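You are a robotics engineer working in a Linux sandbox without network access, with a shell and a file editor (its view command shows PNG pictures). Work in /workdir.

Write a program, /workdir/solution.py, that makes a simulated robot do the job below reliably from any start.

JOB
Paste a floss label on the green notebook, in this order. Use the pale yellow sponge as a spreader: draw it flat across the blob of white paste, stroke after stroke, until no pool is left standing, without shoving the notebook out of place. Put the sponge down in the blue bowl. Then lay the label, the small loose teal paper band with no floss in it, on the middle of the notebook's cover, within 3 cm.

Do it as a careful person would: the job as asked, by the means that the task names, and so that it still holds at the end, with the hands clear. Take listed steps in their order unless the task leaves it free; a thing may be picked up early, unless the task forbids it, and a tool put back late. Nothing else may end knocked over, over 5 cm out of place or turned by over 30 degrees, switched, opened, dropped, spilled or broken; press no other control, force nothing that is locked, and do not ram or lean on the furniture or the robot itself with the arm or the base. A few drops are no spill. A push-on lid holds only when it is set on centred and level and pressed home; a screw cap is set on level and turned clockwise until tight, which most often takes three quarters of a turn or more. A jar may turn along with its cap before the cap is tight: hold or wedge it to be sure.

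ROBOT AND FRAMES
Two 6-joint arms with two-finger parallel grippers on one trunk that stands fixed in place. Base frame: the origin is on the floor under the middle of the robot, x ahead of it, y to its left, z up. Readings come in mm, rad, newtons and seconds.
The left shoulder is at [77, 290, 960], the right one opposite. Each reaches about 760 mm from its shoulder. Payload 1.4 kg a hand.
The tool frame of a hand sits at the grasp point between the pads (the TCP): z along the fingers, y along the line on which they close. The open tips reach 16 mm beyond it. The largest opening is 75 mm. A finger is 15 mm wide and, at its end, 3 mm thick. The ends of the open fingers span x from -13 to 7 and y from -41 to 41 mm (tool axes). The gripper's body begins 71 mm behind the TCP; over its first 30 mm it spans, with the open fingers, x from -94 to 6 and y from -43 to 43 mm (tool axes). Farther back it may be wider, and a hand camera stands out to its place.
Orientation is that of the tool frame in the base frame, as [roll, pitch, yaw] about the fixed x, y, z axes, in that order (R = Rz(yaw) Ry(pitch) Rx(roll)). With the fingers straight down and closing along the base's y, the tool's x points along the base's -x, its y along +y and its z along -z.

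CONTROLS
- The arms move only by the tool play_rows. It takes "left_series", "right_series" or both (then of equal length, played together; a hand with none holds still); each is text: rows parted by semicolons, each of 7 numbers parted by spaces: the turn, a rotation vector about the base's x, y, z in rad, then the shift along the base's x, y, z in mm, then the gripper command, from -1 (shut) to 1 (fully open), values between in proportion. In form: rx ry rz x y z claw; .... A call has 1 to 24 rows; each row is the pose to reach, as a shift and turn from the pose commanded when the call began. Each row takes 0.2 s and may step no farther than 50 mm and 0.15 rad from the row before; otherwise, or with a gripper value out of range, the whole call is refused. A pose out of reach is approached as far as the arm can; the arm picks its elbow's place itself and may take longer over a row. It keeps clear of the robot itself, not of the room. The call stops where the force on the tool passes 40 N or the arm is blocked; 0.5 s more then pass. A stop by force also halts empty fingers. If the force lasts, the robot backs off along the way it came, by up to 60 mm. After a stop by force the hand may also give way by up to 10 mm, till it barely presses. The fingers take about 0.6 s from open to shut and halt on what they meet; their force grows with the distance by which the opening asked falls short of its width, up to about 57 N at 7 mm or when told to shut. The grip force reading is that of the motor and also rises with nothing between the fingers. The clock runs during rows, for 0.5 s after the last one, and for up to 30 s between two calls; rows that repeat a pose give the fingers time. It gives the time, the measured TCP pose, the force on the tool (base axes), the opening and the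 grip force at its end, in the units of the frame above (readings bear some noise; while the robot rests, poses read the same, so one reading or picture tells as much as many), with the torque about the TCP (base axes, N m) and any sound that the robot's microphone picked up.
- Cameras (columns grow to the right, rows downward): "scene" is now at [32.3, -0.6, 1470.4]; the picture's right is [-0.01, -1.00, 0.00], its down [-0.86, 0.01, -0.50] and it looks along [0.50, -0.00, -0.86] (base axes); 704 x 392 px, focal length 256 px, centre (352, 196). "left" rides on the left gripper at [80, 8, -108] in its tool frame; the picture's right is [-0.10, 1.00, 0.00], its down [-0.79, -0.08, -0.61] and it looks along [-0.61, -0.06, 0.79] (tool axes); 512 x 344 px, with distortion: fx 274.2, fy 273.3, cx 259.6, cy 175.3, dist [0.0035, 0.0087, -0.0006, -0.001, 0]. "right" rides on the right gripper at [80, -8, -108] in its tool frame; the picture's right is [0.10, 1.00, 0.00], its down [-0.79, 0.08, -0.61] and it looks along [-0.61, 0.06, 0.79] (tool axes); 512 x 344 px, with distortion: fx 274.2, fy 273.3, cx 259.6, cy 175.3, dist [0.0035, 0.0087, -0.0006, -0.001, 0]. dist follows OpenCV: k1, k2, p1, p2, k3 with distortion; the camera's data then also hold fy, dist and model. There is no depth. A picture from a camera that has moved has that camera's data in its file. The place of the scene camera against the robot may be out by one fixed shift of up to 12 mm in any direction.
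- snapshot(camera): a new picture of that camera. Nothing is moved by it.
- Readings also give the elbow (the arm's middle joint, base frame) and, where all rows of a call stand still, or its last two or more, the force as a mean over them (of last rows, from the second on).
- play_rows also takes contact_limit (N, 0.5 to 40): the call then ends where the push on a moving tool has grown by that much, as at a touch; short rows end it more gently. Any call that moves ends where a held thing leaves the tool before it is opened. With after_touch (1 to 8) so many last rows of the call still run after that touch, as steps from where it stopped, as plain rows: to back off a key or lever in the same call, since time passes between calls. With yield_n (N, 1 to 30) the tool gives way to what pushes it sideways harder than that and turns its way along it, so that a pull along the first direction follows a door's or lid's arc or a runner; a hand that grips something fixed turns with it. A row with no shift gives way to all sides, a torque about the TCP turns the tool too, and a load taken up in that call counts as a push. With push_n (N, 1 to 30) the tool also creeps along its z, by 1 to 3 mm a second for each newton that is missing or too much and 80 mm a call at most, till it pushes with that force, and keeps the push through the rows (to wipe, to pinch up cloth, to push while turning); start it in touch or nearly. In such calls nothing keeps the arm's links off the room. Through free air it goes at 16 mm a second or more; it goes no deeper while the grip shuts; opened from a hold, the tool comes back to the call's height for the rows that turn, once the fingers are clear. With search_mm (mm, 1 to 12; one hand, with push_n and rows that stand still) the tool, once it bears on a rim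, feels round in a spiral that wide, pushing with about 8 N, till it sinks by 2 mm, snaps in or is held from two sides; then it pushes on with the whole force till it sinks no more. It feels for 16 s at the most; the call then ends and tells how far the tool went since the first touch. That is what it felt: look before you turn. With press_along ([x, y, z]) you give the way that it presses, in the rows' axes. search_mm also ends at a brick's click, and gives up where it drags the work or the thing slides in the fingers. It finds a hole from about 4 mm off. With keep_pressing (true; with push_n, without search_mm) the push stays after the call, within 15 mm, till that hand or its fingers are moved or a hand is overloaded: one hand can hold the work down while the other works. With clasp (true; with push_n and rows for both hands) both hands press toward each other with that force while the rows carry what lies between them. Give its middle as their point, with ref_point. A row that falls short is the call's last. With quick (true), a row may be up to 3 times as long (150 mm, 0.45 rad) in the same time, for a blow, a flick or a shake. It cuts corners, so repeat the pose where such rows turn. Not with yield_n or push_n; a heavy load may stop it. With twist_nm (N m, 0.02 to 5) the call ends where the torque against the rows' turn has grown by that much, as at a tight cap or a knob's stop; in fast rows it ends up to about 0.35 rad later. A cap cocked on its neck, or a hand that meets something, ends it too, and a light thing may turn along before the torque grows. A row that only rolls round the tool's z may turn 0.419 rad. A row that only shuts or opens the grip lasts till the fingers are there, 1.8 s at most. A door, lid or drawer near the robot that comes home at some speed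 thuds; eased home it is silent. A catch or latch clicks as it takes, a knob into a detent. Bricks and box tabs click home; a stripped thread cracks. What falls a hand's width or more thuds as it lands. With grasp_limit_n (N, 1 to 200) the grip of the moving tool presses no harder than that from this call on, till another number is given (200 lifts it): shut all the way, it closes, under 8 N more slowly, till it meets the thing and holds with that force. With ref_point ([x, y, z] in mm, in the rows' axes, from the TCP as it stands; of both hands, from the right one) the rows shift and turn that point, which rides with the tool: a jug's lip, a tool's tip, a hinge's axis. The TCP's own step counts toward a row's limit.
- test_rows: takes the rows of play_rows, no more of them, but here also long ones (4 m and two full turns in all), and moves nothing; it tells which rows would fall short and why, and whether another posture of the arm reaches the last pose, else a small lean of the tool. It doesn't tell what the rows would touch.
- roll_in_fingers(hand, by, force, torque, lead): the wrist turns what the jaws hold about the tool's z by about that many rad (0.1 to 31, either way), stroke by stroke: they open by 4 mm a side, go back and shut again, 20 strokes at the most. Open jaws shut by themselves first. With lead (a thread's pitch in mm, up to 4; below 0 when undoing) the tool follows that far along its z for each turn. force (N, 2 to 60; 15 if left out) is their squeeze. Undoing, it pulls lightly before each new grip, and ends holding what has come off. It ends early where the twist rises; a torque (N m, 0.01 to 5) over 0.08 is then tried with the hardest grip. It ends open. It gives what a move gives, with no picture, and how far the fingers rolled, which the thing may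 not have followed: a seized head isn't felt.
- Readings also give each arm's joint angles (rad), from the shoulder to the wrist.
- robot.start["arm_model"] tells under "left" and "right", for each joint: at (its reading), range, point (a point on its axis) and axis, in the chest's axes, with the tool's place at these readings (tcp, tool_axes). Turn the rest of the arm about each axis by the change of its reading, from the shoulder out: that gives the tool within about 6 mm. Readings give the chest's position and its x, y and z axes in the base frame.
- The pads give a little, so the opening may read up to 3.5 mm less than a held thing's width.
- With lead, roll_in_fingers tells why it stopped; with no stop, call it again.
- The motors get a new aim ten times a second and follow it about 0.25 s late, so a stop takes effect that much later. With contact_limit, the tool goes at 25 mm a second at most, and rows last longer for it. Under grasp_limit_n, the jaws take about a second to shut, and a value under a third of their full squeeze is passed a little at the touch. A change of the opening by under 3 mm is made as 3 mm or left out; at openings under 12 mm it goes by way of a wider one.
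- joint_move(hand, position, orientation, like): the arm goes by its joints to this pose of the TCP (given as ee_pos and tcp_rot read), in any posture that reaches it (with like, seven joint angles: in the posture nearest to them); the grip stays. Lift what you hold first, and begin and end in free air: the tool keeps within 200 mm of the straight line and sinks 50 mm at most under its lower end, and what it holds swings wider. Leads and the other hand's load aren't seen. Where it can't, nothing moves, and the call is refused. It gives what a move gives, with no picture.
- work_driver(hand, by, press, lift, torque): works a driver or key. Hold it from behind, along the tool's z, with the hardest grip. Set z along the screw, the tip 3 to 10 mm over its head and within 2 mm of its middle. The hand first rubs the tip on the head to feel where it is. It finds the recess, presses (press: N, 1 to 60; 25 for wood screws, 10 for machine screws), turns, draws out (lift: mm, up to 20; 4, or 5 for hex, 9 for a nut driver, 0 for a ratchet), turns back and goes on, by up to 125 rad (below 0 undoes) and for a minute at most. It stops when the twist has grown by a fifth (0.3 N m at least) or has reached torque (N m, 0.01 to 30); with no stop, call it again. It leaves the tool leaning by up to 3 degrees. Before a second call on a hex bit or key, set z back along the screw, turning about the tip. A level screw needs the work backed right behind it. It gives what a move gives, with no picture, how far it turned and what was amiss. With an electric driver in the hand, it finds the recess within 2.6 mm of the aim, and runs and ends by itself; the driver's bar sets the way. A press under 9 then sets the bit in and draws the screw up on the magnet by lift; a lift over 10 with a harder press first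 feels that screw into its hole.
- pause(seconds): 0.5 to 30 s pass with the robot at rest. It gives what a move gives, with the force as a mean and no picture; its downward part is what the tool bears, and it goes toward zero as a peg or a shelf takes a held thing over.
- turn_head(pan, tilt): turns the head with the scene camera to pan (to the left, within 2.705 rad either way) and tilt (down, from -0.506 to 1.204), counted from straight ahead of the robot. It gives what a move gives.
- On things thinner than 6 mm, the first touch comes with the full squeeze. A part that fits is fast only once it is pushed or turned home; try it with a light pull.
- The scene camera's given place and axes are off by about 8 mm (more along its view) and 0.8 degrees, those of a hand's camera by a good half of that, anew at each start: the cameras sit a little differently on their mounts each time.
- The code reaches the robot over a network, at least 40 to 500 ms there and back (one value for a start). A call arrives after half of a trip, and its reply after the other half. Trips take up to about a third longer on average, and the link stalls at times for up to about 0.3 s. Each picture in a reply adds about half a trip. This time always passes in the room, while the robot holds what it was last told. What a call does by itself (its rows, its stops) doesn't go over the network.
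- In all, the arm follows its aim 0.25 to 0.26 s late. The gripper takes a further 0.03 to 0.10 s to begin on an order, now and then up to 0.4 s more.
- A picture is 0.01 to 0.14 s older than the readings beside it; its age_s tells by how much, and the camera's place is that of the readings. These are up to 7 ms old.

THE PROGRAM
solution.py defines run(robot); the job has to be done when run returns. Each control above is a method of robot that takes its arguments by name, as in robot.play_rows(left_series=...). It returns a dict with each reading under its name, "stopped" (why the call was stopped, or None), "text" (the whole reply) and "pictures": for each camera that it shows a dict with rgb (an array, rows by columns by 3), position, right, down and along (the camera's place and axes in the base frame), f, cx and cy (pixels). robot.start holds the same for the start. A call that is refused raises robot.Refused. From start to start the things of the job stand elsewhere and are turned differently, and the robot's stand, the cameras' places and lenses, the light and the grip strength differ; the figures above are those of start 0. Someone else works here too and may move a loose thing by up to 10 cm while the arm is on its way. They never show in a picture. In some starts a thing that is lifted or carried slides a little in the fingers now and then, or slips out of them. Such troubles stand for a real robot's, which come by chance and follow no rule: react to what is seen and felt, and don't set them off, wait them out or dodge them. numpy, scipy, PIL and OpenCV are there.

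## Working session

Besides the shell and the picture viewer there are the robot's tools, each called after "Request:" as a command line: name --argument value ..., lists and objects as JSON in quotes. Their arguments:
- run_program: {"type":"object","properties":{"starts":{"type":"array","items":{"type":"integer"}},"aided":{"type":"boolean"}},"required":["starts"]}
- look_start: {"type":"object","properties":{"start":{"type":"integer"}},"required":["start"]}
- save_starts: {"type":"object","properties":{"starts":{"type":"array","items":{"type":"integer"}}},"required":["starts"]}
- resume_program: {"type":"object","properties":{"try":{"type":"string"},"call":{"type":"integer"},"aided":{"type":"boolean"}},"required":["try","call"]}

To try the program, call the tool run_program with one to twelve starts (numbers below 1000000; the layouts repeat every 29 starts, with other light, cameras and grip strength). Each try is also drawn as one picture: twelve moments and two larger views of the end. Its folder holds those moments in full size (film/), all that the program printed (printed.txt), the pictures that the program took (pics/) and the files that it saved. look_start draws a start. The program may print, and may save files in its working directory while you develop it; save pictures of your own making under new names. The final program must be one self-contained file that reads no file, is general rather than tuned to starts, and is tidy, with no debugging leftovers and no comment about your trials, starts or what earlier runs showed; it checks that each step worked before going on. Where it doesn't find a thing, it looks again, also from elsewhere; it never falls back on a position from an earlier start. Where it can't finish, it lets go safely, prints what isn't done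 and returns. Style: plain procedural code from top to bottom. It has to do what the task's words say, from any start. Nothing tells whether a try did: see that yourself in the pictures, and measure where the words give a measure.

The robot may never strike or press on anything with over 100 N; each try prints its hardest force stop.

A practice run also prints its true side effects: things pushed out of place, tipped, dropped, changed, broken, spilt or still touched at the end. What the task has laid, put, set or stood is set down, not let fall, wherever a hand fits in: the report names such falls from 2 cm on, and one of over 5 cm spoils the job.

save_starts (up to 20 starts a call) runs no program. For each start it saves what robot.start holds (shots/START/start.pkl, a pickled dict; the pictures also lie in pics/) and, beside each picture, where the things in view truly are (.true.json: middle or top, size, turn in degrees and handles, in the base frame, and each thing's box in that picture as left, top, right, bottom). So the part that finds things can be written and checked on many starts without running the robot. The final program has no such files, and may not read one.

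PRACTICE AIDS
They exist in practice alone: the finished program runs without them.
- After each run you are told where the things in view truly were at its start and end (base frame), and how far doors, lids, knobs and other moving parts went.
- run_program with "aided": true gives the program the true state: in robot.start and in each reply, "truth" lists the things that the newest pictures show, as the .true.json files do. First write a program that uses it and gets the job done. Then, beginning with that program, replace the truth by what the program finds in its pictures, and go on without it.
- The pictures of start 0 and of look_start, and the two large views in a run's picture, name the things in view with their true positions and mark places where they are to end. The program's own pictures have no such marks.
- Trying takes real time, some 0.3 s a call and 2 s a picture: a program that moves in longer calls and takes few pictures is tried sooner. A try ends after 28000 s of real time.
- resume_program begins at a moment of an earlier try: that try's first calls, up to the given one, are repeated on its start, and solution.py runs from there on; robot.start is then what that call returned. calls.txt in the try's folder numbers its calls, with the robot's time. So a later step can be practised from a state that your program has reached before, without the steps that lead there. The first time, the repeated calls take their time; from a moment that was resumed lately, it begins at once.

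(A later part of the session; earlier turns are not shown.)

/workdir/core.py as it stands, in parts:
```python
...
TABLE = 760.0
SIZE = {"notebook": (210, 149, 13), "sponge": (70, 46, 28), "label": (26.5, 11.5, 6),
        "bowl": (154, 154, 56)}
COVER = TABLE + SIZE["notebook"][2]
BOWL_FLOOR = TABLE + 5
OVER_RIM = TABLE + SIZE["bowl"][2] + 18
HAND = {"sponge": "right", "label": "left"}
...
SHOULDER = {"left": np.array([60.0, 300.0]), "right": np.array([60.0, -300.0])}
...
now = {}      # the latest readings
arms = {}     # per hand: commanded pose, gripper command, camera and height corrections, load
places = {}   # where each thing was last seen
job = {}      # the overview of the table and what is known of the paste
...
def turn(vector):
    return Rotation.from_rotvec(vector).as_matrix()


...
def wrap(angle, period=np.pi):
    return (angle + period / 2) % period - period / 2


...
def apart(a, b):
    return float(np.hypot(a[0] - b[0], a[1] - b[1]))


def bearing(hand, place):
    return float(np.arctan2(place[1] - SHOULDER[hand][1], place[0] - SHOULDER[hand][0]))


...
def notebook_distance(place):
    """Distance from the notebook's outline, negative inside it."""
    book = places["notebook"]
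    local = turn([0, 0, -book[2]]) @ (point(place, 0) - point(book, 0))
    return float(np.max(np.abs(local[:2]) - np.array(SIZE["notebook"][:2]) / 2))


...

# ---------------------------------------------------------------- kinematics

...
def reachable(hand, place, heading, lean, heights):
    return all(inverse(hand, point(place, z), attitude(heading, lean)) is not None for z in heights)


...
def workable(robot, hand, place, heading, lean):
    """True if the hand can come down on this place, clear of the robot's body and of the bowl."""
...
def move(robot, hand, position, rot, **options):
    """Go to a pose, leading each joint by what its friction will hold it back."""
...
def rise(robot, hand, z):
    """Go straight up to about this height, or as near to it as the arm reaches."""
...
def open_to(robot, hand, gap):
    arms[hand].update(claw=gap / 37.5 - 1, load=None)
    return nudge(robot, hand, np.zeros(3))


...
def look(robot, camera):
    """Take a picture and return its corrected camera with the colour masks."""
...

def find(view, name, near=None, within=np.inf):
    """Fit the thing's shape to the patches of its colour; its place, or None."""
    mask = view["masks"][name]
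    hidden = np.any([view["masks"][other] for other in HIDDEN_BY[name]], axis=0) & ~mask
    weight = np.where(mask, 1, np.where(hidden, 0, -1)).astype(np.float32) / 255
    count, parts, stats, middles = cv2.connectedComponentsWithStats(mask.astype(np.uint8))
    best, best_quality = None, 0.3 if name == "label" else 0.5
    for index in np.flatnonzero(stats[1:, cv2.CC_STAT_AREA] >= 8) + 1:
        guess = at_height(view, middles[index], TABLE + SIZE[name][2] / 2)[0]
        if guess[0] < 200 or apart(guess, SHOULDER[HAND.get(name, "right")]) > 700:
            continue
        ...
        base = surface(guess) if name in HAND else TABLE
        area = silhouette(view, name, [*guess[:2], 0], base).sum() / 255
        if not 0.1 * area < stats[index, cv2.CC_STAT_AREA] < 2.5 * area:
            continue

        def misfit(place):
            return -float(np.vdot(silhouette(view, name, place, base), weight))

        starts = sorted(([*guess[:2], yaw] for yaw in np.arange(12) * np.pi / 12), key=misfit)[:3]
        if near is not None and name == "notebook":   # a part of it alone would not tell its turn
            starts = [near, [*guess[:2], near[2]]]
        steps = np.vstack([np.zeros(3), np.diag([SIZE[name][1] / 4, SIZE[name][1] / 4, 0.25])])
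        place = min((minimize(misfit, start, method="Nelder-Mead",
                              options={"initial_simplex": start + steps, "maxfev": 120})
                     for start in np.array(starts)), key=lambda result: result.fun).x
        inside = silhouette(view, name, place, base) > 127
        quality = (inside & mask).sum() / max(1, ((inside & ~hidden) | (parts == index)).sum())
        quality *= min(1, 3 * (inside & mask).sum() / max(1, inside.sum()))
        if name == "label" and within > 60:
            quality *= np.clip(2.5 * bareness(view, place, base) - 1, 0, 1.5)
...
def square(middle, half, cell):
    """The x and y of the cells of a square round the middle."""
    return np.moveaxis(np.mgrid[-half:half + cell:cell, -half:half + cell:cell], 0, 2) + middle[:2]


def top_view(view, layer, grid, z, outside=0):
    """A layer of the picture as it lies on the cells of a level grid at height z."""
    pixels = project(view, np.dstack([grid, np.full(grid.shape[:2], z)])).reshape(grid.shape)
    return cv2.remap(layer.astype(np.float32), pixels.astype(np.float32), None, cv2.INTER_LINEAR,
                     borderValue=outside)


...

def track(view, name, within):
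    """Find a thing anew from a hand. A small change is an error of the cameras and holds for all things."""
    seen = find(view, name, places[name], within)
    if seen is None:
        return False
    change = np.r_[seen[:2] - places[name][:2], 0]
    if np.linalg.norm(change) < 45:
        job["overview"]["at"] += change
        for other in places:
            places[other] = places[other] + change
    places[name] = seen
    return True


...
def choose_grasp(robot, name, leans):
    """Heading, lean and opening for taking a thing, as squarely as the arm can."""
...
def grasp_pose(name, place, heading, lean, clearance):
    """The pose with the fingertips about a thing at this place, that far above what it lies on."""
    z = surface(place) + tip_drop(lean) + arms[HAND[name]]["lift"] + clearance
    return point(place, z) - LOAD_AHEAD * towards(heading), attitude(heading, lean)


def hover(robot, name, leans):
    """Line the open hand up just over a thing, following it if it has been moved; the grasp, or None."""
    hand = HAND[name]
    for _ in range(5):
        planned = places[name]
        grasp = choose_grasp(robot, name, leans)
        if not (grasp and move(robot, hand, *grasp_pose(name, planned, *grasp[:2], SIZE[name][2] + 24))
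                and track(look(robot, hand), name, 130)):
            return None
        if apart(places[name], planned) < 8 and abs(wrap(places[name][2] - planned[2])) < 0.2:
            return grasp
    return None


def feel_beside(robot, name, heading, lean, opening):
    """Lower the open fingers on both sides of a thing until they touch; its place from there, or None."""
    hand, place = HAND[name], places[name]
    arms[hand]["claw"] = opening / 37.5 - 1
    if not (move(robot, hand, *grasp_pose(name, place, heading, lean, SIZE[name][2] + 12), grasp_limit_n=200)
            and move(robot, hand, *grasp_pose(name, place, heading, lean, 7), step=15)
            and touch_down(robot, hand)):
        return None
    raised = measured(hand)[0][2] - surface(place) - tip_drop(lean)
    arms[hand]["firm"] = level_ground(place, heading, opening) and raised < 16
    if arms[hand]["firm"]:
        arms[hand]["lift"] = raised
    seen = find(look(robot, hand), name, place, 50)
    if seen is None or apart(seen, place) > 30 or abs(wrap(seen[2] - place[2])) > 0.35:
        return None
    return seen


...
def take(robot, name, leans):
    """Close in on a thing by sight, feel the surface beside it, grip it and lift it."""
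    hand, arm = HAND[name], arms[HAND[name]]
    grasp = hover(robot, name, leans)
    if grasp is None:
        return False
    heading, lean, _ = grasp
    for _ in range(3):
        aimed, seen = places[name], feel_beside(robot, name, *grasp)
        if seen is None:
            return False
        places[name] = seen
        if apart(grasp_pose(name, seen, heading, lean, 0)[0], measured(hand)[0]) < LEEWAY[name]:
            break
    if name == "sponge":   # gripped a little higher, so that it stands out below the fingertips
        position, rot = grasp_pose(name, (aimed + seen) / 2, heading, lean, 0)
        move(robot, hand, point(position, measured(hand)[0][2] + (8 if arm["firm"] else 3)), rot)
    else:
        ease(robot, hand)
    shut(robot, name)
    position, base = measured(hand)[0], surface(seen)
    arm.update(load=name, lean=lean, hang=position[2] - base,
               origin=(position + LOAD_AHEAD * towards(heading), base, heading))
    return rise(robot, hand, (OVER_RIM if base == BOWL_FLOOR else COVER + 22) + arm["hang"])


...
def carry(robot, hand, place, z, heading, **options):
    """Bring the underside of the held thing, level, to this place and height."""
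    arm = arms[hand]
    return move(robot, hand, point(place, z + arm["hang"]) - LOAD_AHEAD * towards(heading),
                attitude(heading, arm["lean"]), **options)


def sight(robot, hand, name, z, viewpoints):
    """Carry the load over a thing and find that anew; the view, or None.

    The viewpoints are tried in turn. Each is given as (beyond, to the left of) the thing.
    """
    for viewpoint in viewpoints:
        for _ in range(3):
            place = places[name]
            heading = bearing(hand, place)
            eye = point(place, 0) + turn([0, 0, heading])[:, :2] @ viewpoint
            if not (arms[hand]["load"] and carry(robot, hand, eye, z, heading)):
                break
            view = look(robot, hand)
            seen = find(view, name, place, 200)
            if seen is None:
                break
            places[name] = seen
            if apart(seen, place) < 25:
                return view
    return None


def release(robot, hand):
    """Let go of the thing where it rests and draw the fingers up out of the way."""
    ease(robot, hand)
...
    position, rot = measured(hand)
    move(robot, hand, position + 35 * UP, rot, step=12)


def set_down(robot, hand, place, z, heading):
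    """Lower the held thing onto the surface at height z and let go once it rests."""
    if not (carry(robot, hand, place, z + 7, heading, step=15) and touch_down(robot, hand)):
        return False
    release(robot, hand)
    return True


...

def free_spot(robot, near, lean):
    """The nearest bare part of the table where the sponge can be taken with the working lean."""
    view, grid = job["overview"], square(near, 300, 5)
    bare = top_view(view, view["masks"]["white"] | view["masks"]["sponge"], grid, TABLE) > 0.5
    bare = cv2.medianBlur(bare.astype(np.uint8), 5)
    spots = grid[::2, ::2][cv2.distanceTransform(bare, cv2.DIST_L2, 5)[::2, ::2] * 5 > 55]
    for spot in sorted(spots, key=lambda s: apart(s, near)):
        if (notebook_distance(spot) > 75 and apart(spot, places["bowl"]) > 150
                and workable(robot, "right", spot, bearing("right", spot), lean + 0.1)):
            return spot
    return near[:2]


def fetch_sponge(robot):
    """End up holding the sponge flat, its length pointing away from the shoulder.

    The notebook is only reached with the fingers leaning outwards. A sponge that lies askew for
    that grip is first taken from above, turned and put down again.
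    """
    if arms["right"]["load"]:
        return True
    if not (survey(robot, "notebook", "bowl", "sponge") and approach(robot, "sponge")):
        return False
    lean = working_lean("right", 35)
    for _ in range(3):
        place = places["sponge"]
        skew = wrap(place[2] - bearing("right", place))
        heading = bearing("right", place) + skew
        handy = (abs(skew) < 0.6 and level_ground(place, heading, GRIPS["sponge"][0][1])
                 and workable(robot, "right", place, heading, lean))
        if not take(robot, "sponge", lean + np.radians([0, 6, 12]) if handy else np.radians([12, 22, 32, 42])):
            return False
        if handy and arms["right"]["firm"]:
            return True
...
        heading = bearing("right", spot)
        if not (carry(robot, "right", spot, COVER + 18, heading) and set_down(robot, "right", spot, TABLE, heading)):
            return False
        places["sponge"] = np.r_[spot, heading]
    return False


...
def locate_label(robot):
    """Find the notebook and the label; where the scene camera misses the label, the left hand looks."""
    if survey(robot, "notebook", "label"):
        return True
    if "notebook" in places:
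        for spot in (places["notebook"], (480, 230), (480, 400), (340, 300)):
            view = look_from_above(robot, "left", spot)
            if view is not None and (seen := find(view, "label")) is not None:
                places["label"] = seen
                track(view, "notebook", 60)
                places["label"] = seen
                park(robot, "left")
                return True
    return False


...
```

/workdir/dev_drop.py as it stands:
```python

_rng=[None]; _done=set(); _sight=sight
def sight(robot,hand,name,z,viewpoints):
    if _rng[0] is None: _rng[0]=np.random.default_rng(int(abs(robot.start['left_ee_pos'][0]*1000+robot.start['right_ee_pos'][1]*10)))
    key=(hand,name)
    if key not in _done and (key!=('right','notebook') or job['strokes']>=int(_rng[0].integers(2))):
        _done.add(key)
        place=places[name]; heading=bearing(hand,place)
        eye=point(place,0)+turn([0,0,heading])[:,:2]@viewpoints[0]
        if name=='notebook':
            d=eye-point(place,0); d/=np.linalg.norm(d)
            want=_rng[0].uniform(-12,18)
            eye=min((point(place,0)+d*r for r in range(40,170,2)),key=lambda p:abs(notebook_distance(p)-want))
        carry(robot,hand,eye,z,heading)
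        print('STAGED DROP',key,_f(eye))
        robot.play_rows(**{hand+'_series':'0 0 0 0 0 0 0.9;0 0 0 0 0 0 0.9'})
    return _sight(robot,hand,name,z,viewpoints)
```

View /tmp/a.png

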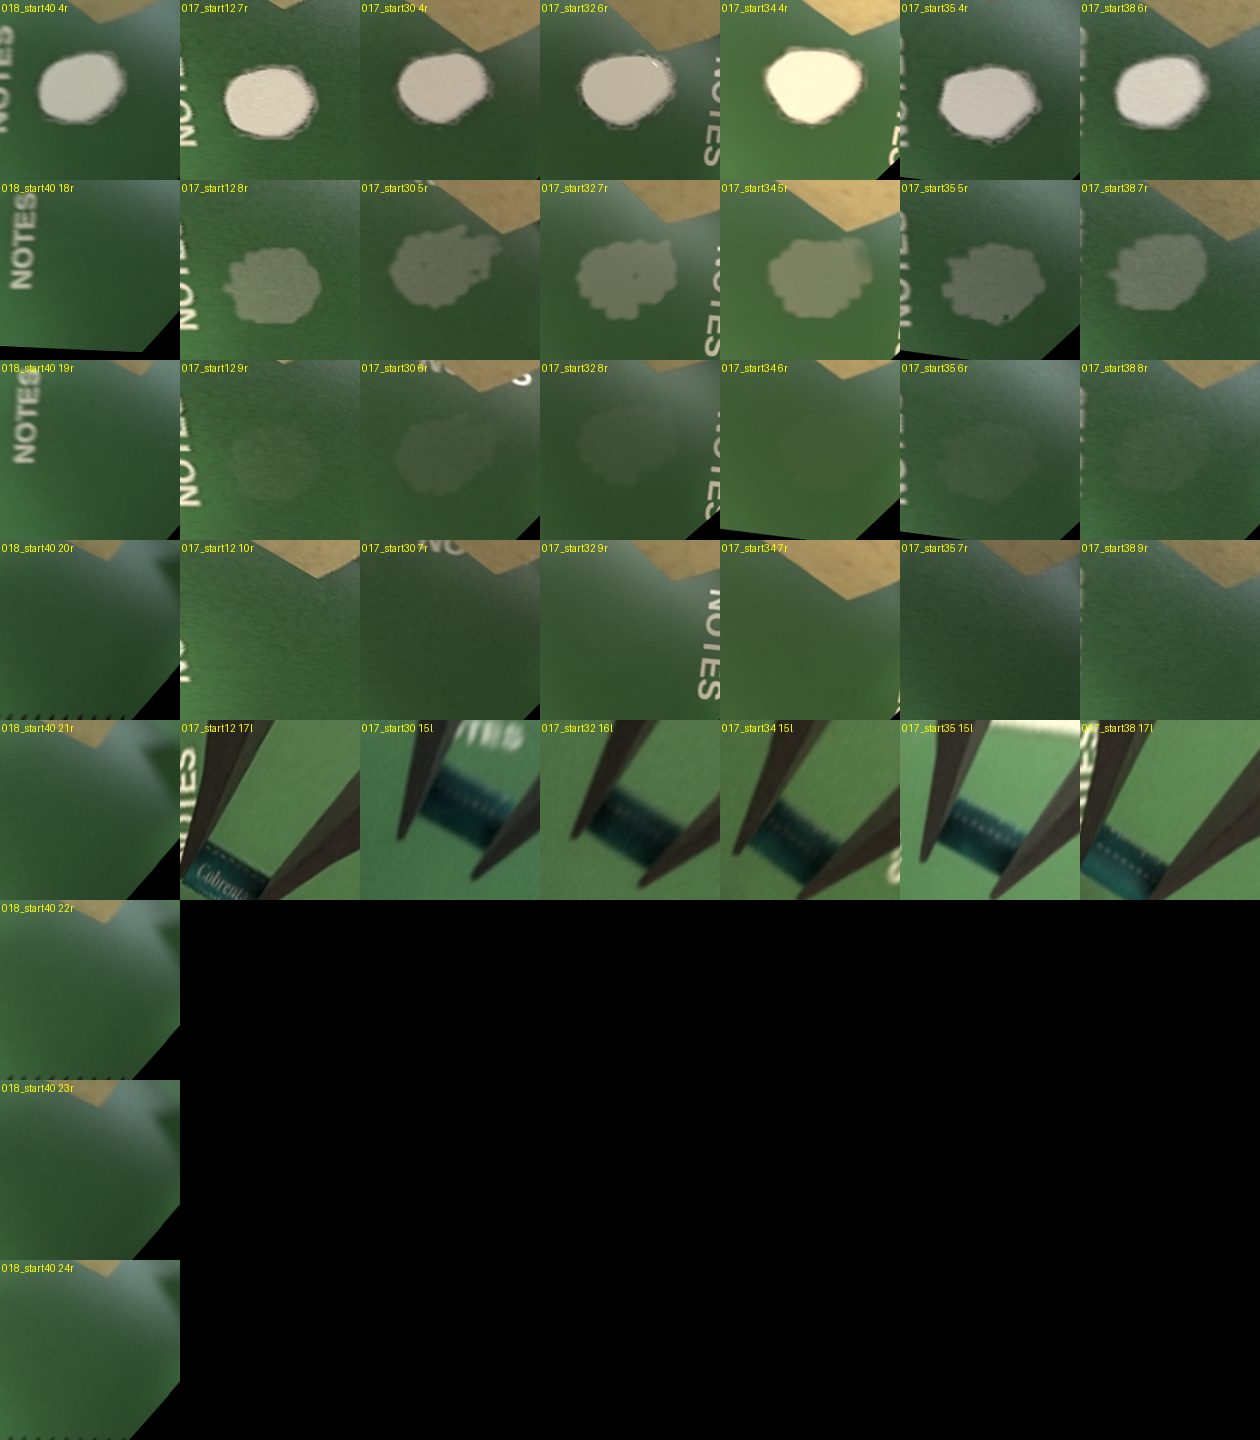

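```bash
cd /workdir; python3 - <<'E'
s=open('core.py').read()
def rep(a,b,n=1):
    global s
    assert s.count(a)==n,(a,s.count(a))
    s=s.replace(a,b)
def cut(start,end,new):
    global s
    i=s.index(start); j=s.index(end,i); s=s[:i]+new+s[j:]
rep('''def find(view, name, near=None, within=np.inf):
    """Fit the thing's shape to the patches of its colour; its place, or None."""
''','''def find(view, name, near=None, within=np.inf, unturned=0):
    """Fit the thing's shape to the patches of its colour; its place, or None.

    A close or partial view tells the turn poorly, so a patch that is less than `unturned` from
    the old place is only fitted with about the old turn.
    """
''')
cut('''        starts = sorted(([*guess''','''        steps = np.vstack''','''        if near is not None and apart(guess, near) < unturned:
            starts = [near, [*guess[:2], near[2]]]
        else:
            starts = sorted(([*guess[:2], yaw] for yaw in np.arange(12) * np.pi / 12), key=misfit)[:3]
''')
rep('def track(view, name, within):','def track(view, name, within, unturned=0):')
rep('seen = find(view, name, places[name], within)','seen = find(view, name, places[name], within, unturned)')
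rep('track(view, "notebook", 60)','track(view, "notebook", 60, 60)')
rep('seen = find(view, name, place, 200)','seen = find(view, name, place, 200, 200)')
cut('''    for _ in range(5):
        planned = places[name]''','def feel_beside','''    for count in range(5):
        planned = places[name]
        grasp = choose_grasp(robot, name, leans)
        if not (grasp and move(robot, hand, *grasp_pose(name, planned, *grasp[:2], SIZE[name][2] + 24))
                and track(look(robot, hand), name, 130, 35)):
            return None
        shift, twist = apart(places[name], planned), wrap(places[name][2] - planned[2])
        if (shift < 8 and abs(twist) < 0.2) or (shift < 20 and count >= 2):
            return grasp
        if shift < 35:
            places[name][2] -= twist / 2
    return None


''')
rep('''    seen = find(look(robot, hand), name, place, 50)
    if seen is None or apart(seen, place) > 30 or abs(wrap(seen[2] - place[2])) > 0.35:
        return None
    return seen
''','''    seen = find(look(robot, hand), name, place, 50, 50)
    return None if seen is None or apart(seen, place) > 30 else seen
''')
rep('''    open_to(robot, hand, 62 if hand == HAND["sponge"] else 42)''','''    open_to(robot, hand, np.clip(now[hand + "_finger_gap"], 62 if hand == HAND["sponge"] else 42, 75))''')
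cut('def free_spot','def fetch_sponge','''def free_spot(robot, near, lean):
    """A bare part of the table close by where the sponge can be put and taken with the working lean."""
    view, grid = job["overview"], square(near, 300, 5)
    bare = top_view(view, view["masks"]["white"] | view["masks"]["sponge"], grid, TABLE) > 0.5
    room = 5 * cv2.distanceTransform(cv2.medianBlur(bare.astype(np.uint8), 3), cv2.DIST_L2, 5)
    spots = grid[::2, ::2][room[::2, ::2] > 55]
    for spot in sorted(spots, key=lambda s: apart(s, near) + max(0, apart(s, SHOULDER["right"]) - 430)):
        heading = bearing("right", spot)
        if (notebook_distance(spot) > 75 and apart(spot, places["bowl"]) > 150
                and reachable("right", spot, heading, arms["right"]["lean"], (TABLE + 5, TABLE + 110))
                and workable(robot, "right", spot, heading, lean + 0.1)):
            return spot
    return near[:2]


''')
rep('np.radians([12, 22, 32, 42])','np.radians([12, 22, 32, 40, 48])')
open('core.py','w').write(s)
E
sed -n '/^def fetch_sponge/,/^def find_paste/p' core.py; cat core.py dev.py dev_drop.py > solution.py
```

```text
def fetch_sponge(robot):
    """End up holding the sponge flat, its length pointing away from the shoulder.

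    The notebook is only reached with the fingers leaning outwards. A sponge that lies askew for
    that grip is first taken from above, turned and put down again.
    """
    if arms["right"]["load"]:
        return True
    if not (survey(robot, "notebook", "bowl", "sponge") and approach(robot, "sponge")):
        return False
    lean = working_lean("right", 35)
    for _ in range(3):
        place = places["sponge"]
        skew = wrap(place[2] - bearing("right", place))
        heading = bearing("right", place) + skew
        handy = (abs(skew) < 0.6 and level_ground(place, heading, GRIPS["sponge"][0][1])
                 and workable(robot, "right", place, heading, lean))
        if not take(robot, "sponge", lean + np.radians([0, 6, 12]) if handy else np.radians([12, 22, 32, 40, 48])):
            return False
        if handy and arms["right"]["firm"]:
            return True
        spot = free_spot(robot, places["sponge"], lean)
        heading = bearing("right", spot)
        if not (carry(robot, "right", spot, COVER + 18, heading) and set_down(robot, "right", spot, TABLE, heading)):
            return False
        places["sponge"] = np.r_[spot, heading]
    return False


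def find_paste(view):
```

```bash
cd /workdir; python3 - <<'E'
s=open('core.py').read()
def rep(a,b,n=1):
    global s
    assert s.count(a)==n,(a,s.count(a))
    s=s.replace(a,b)
rep('''    return rise(robot, hand, (OVER_RIM if base == BOWL_FLOOR else COVER + 22) + arm["hang"])''',
'''    return rise(robot, hand, passing_height(seen) + arm["hang"])''')
rep('''# ---------------------------------------------------------------- kinematics''','''def passing_height(place):
    """How high a load is carried round this place."""
    return OVER_RIM if "bowl" in places and apart(place, places["bowl"]) < 140 else COVER + 22


# ---------------------------------------------------------------- kinematics''')
rep('''        if not (carry(robot, "right", spot, COVER + 18, heading) and set_down(robot, "right", spot, TABLE, heading)):''',
'''        if not (carry(robot, "right", spot, passing_height(place), heading)
                and set_down(robot, "right", spot, TABLE, heading)):''')
rep('''        if (notebook_distance(spot) > 75 and apart(spot, places["bowl"]) > 150
''','''        if (notebook_distance(spot) > 75 and apart(spot, places["bowl"]) > 150 and spot[1] > places["bowl"][1]
''')
open('core.py','w').write(s)
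E
cat core.py dev.py dev_drop.py > solution.py
```

```text
(no output)
```

Request:
run_program --starts '[39,40,42,43,44,46,47,48]' --aided true

```text
start 39: the program ran to its end; ended at 349 s after 278 calls; force stops 0; side effects: none; picture: runs/019_start39/film.png
truly, at the start (base frame, mm): dabbing sponge middle [351.0, -219.0, 774.0]; water bowl top [354.0, -407.0, 765.0], turned 153.0 degrees; empty skein band middle [504.0, 179.0, 763.0], turned -95.0 degrees; pattern notebook middle [440.0, 0.0, 766.0], turned 0.0 degrees; water bowl middle [354.0, -407.0, 788.0], turned 153.0 degrees; practice hoop middle [640.0, -198.0, 765.0], turned -70.0 degrees; floss cone middle [615.0, -370.0, 824.0], turned -90.0 degrees; winder chuck middle [615.0, -480.0, 806.0], turned to 0.0 degrees (shut 0.0, open 360.0)
truly, at the end (base frame, mm): dabbing sponge middle [364.0, -413.0, 779.0]; water bowl top [357.0, -409.0, 765.0], turned 154.0 degrees; empty skein band middle [436.0, -4.0, 776.0], turned -146.0 degrees; pattern notebook middle [440.0, 0.0, 766.0], turned 0.0 degrees; water bowl middle [357.0, -409.0, 788.0], turned 154.0 degrees
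truly, parts that move: winder chuck turns from 0 (shut) to 360 (open) degrees: 0 at the start, 0 to 0 on the way, 0 at the end; winder crank turns from 0 (shut) to 360 (open) degrees: 0 at the start, 0 to 0 on the way, 0 at the end; practice hoop screw turns from -360 (shut) to 0 (open) degrees: 0 at the start, 0 to 0 on the way, 0 at the end; hoop thumb screw turns from -360 (shut) to 360 (open) degrees: -0 at the start, -0 to -0 on the way, -0 at the end
free_spot [348 -219 2.71] 0.61 -> [348 -219]  | spread_paste -> False  | free_spot [505 -111 0.50] 0.61 -> [475 -191]  | stow_sponge -> False  | free_spot [356 -408 -0.31] 0.61 -> [416 -268]  | lay_label -> False  | Done: the paste is spread, the sponge is in the bowl and the label is  strokes 3

start 40: the program ran to its end; ended at 477 s after 418 calls; force stops 0; side effects: sponge was dropped, not set down; dabbing sponge was let fall 7 cm into its place; picture: runs/019_start40/film.png
truly, at the start (base frame, mm): dabbing sponge middle [317.0, -200.0, 774.0]; water bowl top [407.0, -394.0, 765.0], turned 141.0 degrees; empty skein band middle [299.0, 224.0, 763.0], turned -141.0 degrees; pattern notebook middle [440.0, 50.0, 766.0], turned 0.0 degrees; water bowl middle [407.0, -394.0, 788.0], turned 141.0 degrees; practice hoop middle [640.0, -148.0, 765.0], turned -70.0 degrees; floss cone middle [615.0, -320.0, 824.0], turned -90.0 degrees
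truly, at the end (base frame, mm): dabbing sponge middle [410.0, -399.0, 779.0]; water bowl top [404.0, -397.0, 765.0], turned 140.0 degrees; empty skein band middle [446.0, 49.0, 776.0], turned -145.0 degrees; pattern notebook middle [438.0, 50.0, 766.0], turned -1.0 degrees; water bowl middle [404.0, -397.0, 788.0], turned 140.0 degrees
truly, parts that move: winder chuck turns from 0 (shut) to 360 (open) degrees: 0 at the start, 0 to 0 on the way, 0 at the end; winder crank turns from 0 (shut) to 360 (open) degrees: 0 at the start, 0 to 0 on the way, 0 at the end; practice hoop screw turns from -360 (shut) to 0 (open) degrees: 0 at the start, 0 to 0 on the way, 0 at the end; hoop thumb screw turns from -360 (shut) to 360 (open) degrees: -0 at the start, -0 to -0 on the way, -0 at the end
spread_paste -> False  | free_spot [542 -76 0.50] 0.61 -> [462 -136]  | stow_sponge -> False  | free_spot [398 -409 4.34] 0.61 -> [338 -249]  | take sponge [0.61 0.72 0.82] -> False  lift -6.3 mounts ([-1.79 5.91 6 | fetch_sponge -> False  | stow_sponge -> False  | free_spot [322 -255 0.36] 0.61 -> [332 -255]  | take sponge [0.61 0.72 0.82] -> False  lift -2.3 mounts ([-0.73 5.50 5 | fetch_sponge -> False  | stow_sponge -> False  | free_spot [331 -256 0.15] 0.61 -> [331 -256]  | take sponge [0.61 0.72 0.82] -> False  lift -2.7 mounts ([-1.83 6.21 6 | fetch_sponge -> False  strokes 3

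start 42: the program ran to its end; ended at 362 s after 275 calls; force stops 0; side effects: sponge was dropped, not set down; dabbing sponge was let fall 6 cm into its place; picture: runs/019_start42/film.png
truly, at the start (base frame, mm): dabbing sponge middle [329.0, -161.0, 774.0]; water bowl top [390.0, -331.0, 765.0], turned -50.0 degrees; empty skein band middle [466.0, 430.0, 763.0], turned -168.0 degrees; pattern notebook middle [440.0, 50.0, 766.0], turned 0.0 degrees; water bowl middle [390.0, -331.0, 788.0], turned -50.0 degrees; linen cloth middle [686.0, 284.0, 764.0], its own corners [[638.0, 260.0, 788.0], [648.0, 189.0, 762.0], [757.0, 205.0, 761.0], [741.0, 383.0, 760.0]], 95% lying open; tiger embroidery hoop middle [714.0, 251.0, 767.0], turned -90.0 degrees
truly, at the end (base frame, mm): dabbing sponge middle [394.0, -333.0, 779.0]; water bowl top [388.0, -332.0, 765.0], turned -50.0 degrees; empty skein band middle [441.0, 44.0, 776.0], turned -144.0 degrees; pattern notebook middle [440.0, 50.0, 766.0], turned 0.0 degrees; water bowl middle [388.0, -332.0, 788.0], turned -50.0 degrees
truly, parts that move: winder chuck turns from 0 (shut) to 360 (open) degrees: 0 at the start, 0 to 0 on the way, 0 at the end; winder crank turns from 0 (shut) to 360 (open) degrees: 0 at the start, 0 to 0 on the way, 0 at the end; hoop thumb screw turns from -360 (shut) to 360 (open) degrees: -0 at the start, -0 to -0 on the way, -0 at the end; practice hoop screw turns from -360 (shut) to 0 (open) degrees: 0 at the start, 0 to 0 on the way, 0 at the end
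free_spot [327 -160 2.34] 0.61 -> [327 -160]  | spread_paste -> False  | free_spot [512 -42 0.55] 0.61 -> [452 -132]  | stow_sponge -> False  | free_spot [377 -337 4.49] 0.61 -> [347 -177]  | lay_label -> False  | Done: the paste is spread, the sponge is in the bowl and the label is  strokes 3

start 43: the program ran to its end; ended at 298 s after 264 calls; force stops 0; side effects: dabbing sponge was let fall 5 cm into its place; picture: runs/019_start43/film.png
truly, at the start (base frame, mm): dabbing sponge middle [520.0, -177.0, 774.0]; water bowl top [510.0, -393.0, 765.0], turned -49.0 degrees; empty skein band middle [583.0, 138.0, 763.0], turned -160.0 degrees; pattern notebook middle [540.0, 0.0, 766.0], turned 0.0 degrees; water bowl middle [510.0, -393.0, 788.0], turned -49.0 degrees
truly, at the end (base frame, mm): dabbing sponge middle [511.0, -398.0, 779.0]; water bowl top [504.0, -395.0, 765.0], turned -47.0 degrees; empty skein band middle [535.0, -6.0, 776.0], turned -140.0 degrees; pattern notebook middle [540.0, 0.0, 766.0], turned 0.0 degrees
truly, parts that move: winder chuck turns from 0 (shut) to 360 (open) degrees: 0 at the start, 0 to 0 on the way, 0 at the end; winder crank turns from 0 (shut) to 360 (open) degrees: 0 at the start, 0 to 0 on the way, 0 at the end; practice hoop screw turns from -360 (shut) to 0 (open) degrees: 0 at the start, 0 to 0 on the way, 0 at the end
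spread_paste -> False  | free_spot [598 -114 0.51] 0.61 -> [478 -184]  | stow_sponge -> False  | free_spot [489 -398 3.93] 0.61 -> [419 -258]  | lay_label -> False  | Done: the paste is spread, the sponge is in the bowl and the label is  strokes 3

start 44: the program ran to its end; ended at 266 s after 242 calls; force stops 0; side effects: sponge was dropped, not set down; dabbing sponge was let fall 7 cm into its place; picture: runs/019_start44/film.png
truly, at the start (base frame, mm): dabbing sponge middle [417.0, -79.0, 774.0]; water bowl top [408.0, -316.0, 765.0], turned -116.0 degrees; empty skein band middle [336.0, 266.0, 763.0], turned -44.0 degrees; pattern notebook middle [440.0, 100.0, 766.0], turned 0.0 degrees; water bowl middle [408.0, -316.0, 788.0], turned -116.0 degrees; floss cone middle [615.0, -270.0, 824.0], turned -90.0 degrees; practice hoop middle [640.0, -98.0, 765.0], turned -70.0 degrees; winder chuck middle [615.0, -380.0, 806.0], turned to 0.0 degrees (shut 0.0, open 360.0)
truly, at the end (base frame, mm): dabbing sponge middle [412.0, -316.0, 779.0]; water bowl top [407.0, -314.0, 765.0], turned -115.0 degrees; empty skein band middle [432.0, 99.0, 776.0], turned -137.0 degrees; pattern notebook middle [437.0, 99.0, 766.0], turned -1.0 degrees; water bowl middle [407.0, -314.0, 788.0], turned -115.0 degrees
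truly, parts that move: winder chuck turns from 0 (shut) to 360 (open) degrees: 0 at the start, 0 to 0 on the way, 0 at the end; winder crank turns from 0 (shut) to 360 (open) degrees: 0 at the start, 0 to 0 on the way, 0 at the end; practice hoop screw turns from -360 (shut) to 0 (open) degrees: 0 at the start, 0 to 0 on the way, 0 at the end
spread_paste -> False  | free_spot [544 29 1.01] 0.61 -> [424 -71]  | stow_sponge -> False  | free_spot [396 -302 0.10] 0.61 -> [336 -182]  | lay_label -> False  | Done: the paste is spread, the sponge is in the bowl and the label is  strokes 3

start 46: the program ran to its end; ended at 115 s after 112 calls; force stops 0; side effects: none; picture: runs/019_start46/film.png
truly, at the start (base frame, mm): dabbing sponge middle [423.0, -129.0, 774.0]; water bowl top [511.0, -332.0, 765.0], turned 74.0 degrees; empty skein band middle [395.0, 211.0, 763.0], turned -19.0 degrees; pattern notebook middle [540.0, 50.0, 766.0], turned 0.0 degrees; water bowl middle [511.0, -332.0, 788.0], turned 74.0 degrees
truly, at the end (base frame, mm): dabbing sponge middle [625.0, -22.0, 785.0]; water bowl top [511.0, -332.0, 765.0], turned 74.0 degrees; empty skein band middle [395.0, 211.0, 763.0], turned -19.0 degrees; pattern notebook middle [540.0, 50.0, 766.0], turned 0.0 degrees
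truly, parts that move: winder chuck turns from 0 (shut) to 360 (open) degrees: 0 at the start, 0 to 0 on the way, 0 at the end; practice hoop screw turns from -360 (shut) to 0 (open) degrees: 0 at the start, 0 to 0 on the way, 0 at the end
free_spot [418 -117 2.62] 0.70 -> [428 -117]  | spread_paste -> False  | take sponge [0.21 0.38 0.56 0.70 0.84] -> False  lift 9.6 mounts ([1.8 | fetch_sponge -> False  | spread_paste -> False  | take sponge [0.21 0.38 0.56 0.70 0.84] -> False  lift 9.6 mounts ([1.8 | fetch_sponge -> False  | spread_paste -> False  | take sponge [0.21 0.38 0.56 0.70 0.84] -> False  lift 9.6 mounts ([2.6 | fetch_sponge -> False  | spread_paste -> False  | take sponge [0.21 0.38 0.56 0.70 0.84] -> False  lift 9.6 mounts ([3.2 | fetch_sponge -> False  | spread_paste -> False  strokes 0

start 47: the program ran to its end; ended at 286 s after 256 calls; force stops 0; side effects: sponge was dropped, not set down; dabbing sponge was let fall 7 cm into its place; picture: runs/019_start47/film.png
truly, at the start (base frame, mm): dabbing sponge middle [366.0, -111.0, 774.0]; water bowl top [500.0, -356.0, 765.0], turned 83.0 degrees; empty skein band middle [440.0, 343.0, 763.0], turned 133.0 degrees; pattern notebook middle [490.0, 50.0, 766.0], turned 0.0 degrees; water bowl middle [500.0, -356.0, 788.0], turned 83.0 degrees; practice hoop middle [690.0, -148.0, 765.0], turned -70.0 degrees; floss cone middle [665.0, -320.0, 824.0], turned -90.0 degrees
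truly, at the end (base frame, mm): dabbing sponge middle [506.0, -359.0, 779.0]; water bowl top [500.0, -356.0, 765.0], turned 83.0 degrees; empty skein band middle [492.0, 50.0, 776.0], turned 37.0 degrees; pattern notebook middle [490.0, 49.0, 766.0], turned 0.0 degrees
truly, parts that move: winder chuck turns from 0 (shut) to 360 (open) degrees: 0 at the start, 0 to 0 on the way, 0 at the end; practice hoop screw turns from -360 (shut) to 0 (open) degrees: 0 at the start, 0 to 0 on the way, 0 at the end; winder crank turns from 0 (shut) to 360 (open) degrees: 0 at the start, 0 to 0 on the way, 0 at the end; hoop thumb screw turns from -360 (shut) to 360 (open) degrees: -0 at the start, -0 to -0 on the way, -0 at the end
spread_paste -> False  | free_spot [559 -52 0.59] 0.61 -> [459 -132]  | stow_sponge -> False  | free_spot [496 -362 3.04] 0.61 -> [366 -272]  | lay_label -> False  | Done: the paste is spread, the sponge is in the bowl and the label is  strokes 3

start 48: the program ran to its end; ended at 378 s after 257 calls; force stops 0; side effects: none; picture: runs/019_start48/film.png
truly, at the start (base frame, mm): dabbing sponge middle [408.0, -193.0, 774.0]; water bowl top [473.0, -337.0, 765.0], turned -4.0 degrees; empty skein band middle [554.0, 237.0, 763.0], turned -4.0 degrees; pattern notebook middle [490.0, 0.0, 766.0], turned 0.0 degrees; water bowl middle [473.0, -337.0, 788.0], turned -4.0 degrees; floss cone middle [665.0, -370.0, 824.0], turned -90.0 degrees; practice hoop middle [690.0, -198.0, 765.0], turned -70.0 degrees
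truly, at the end (base frame, mm): dabbing sponge middle [479.0, -336.0, 779.0]; water bowl top [472.0, -336.0, 765.0], turned -3.0 degrees; empty skein band middle [485.0, 2.0, 776.0], turned 34.0 degrees; pattern notebook middle [490.0, 0.0, 766.0], turned 0.0 degrees; water bowl middle [472.0, -336.0, 788.0], turned -3.0 degrees
truly, parts that move: winder chuck turns from 0 (shut) to 360 (open) degrees: 0 at the start, 0 to 0 on the way, 0 at the end; practice hoop screw turns from -360 (shut) to 0 (open) degrees: 0 at the start, 0 to 0 on the way, 0 at the end; winder crank turns from 0 (shut) to 360 (open) degrees: 0 at the start, 0 to 0 on the way, 0 at the end; hoop thumb screw turns from -360 (shut) to 360 (open) degrees: -0 at the start, -0 to -0 on the way, -0 at the end
spread_paste -> False  | free_spot [571 -118 0.64] 0.61 -> [471 -178]  | stow_sponge -> False  | free_spot [467 -328 4.48] 0.61 -> [397 -198]  | lay_label -> False  | Done: the paste is spread, the sponge is in the bowl and the label is  strokes 3
```

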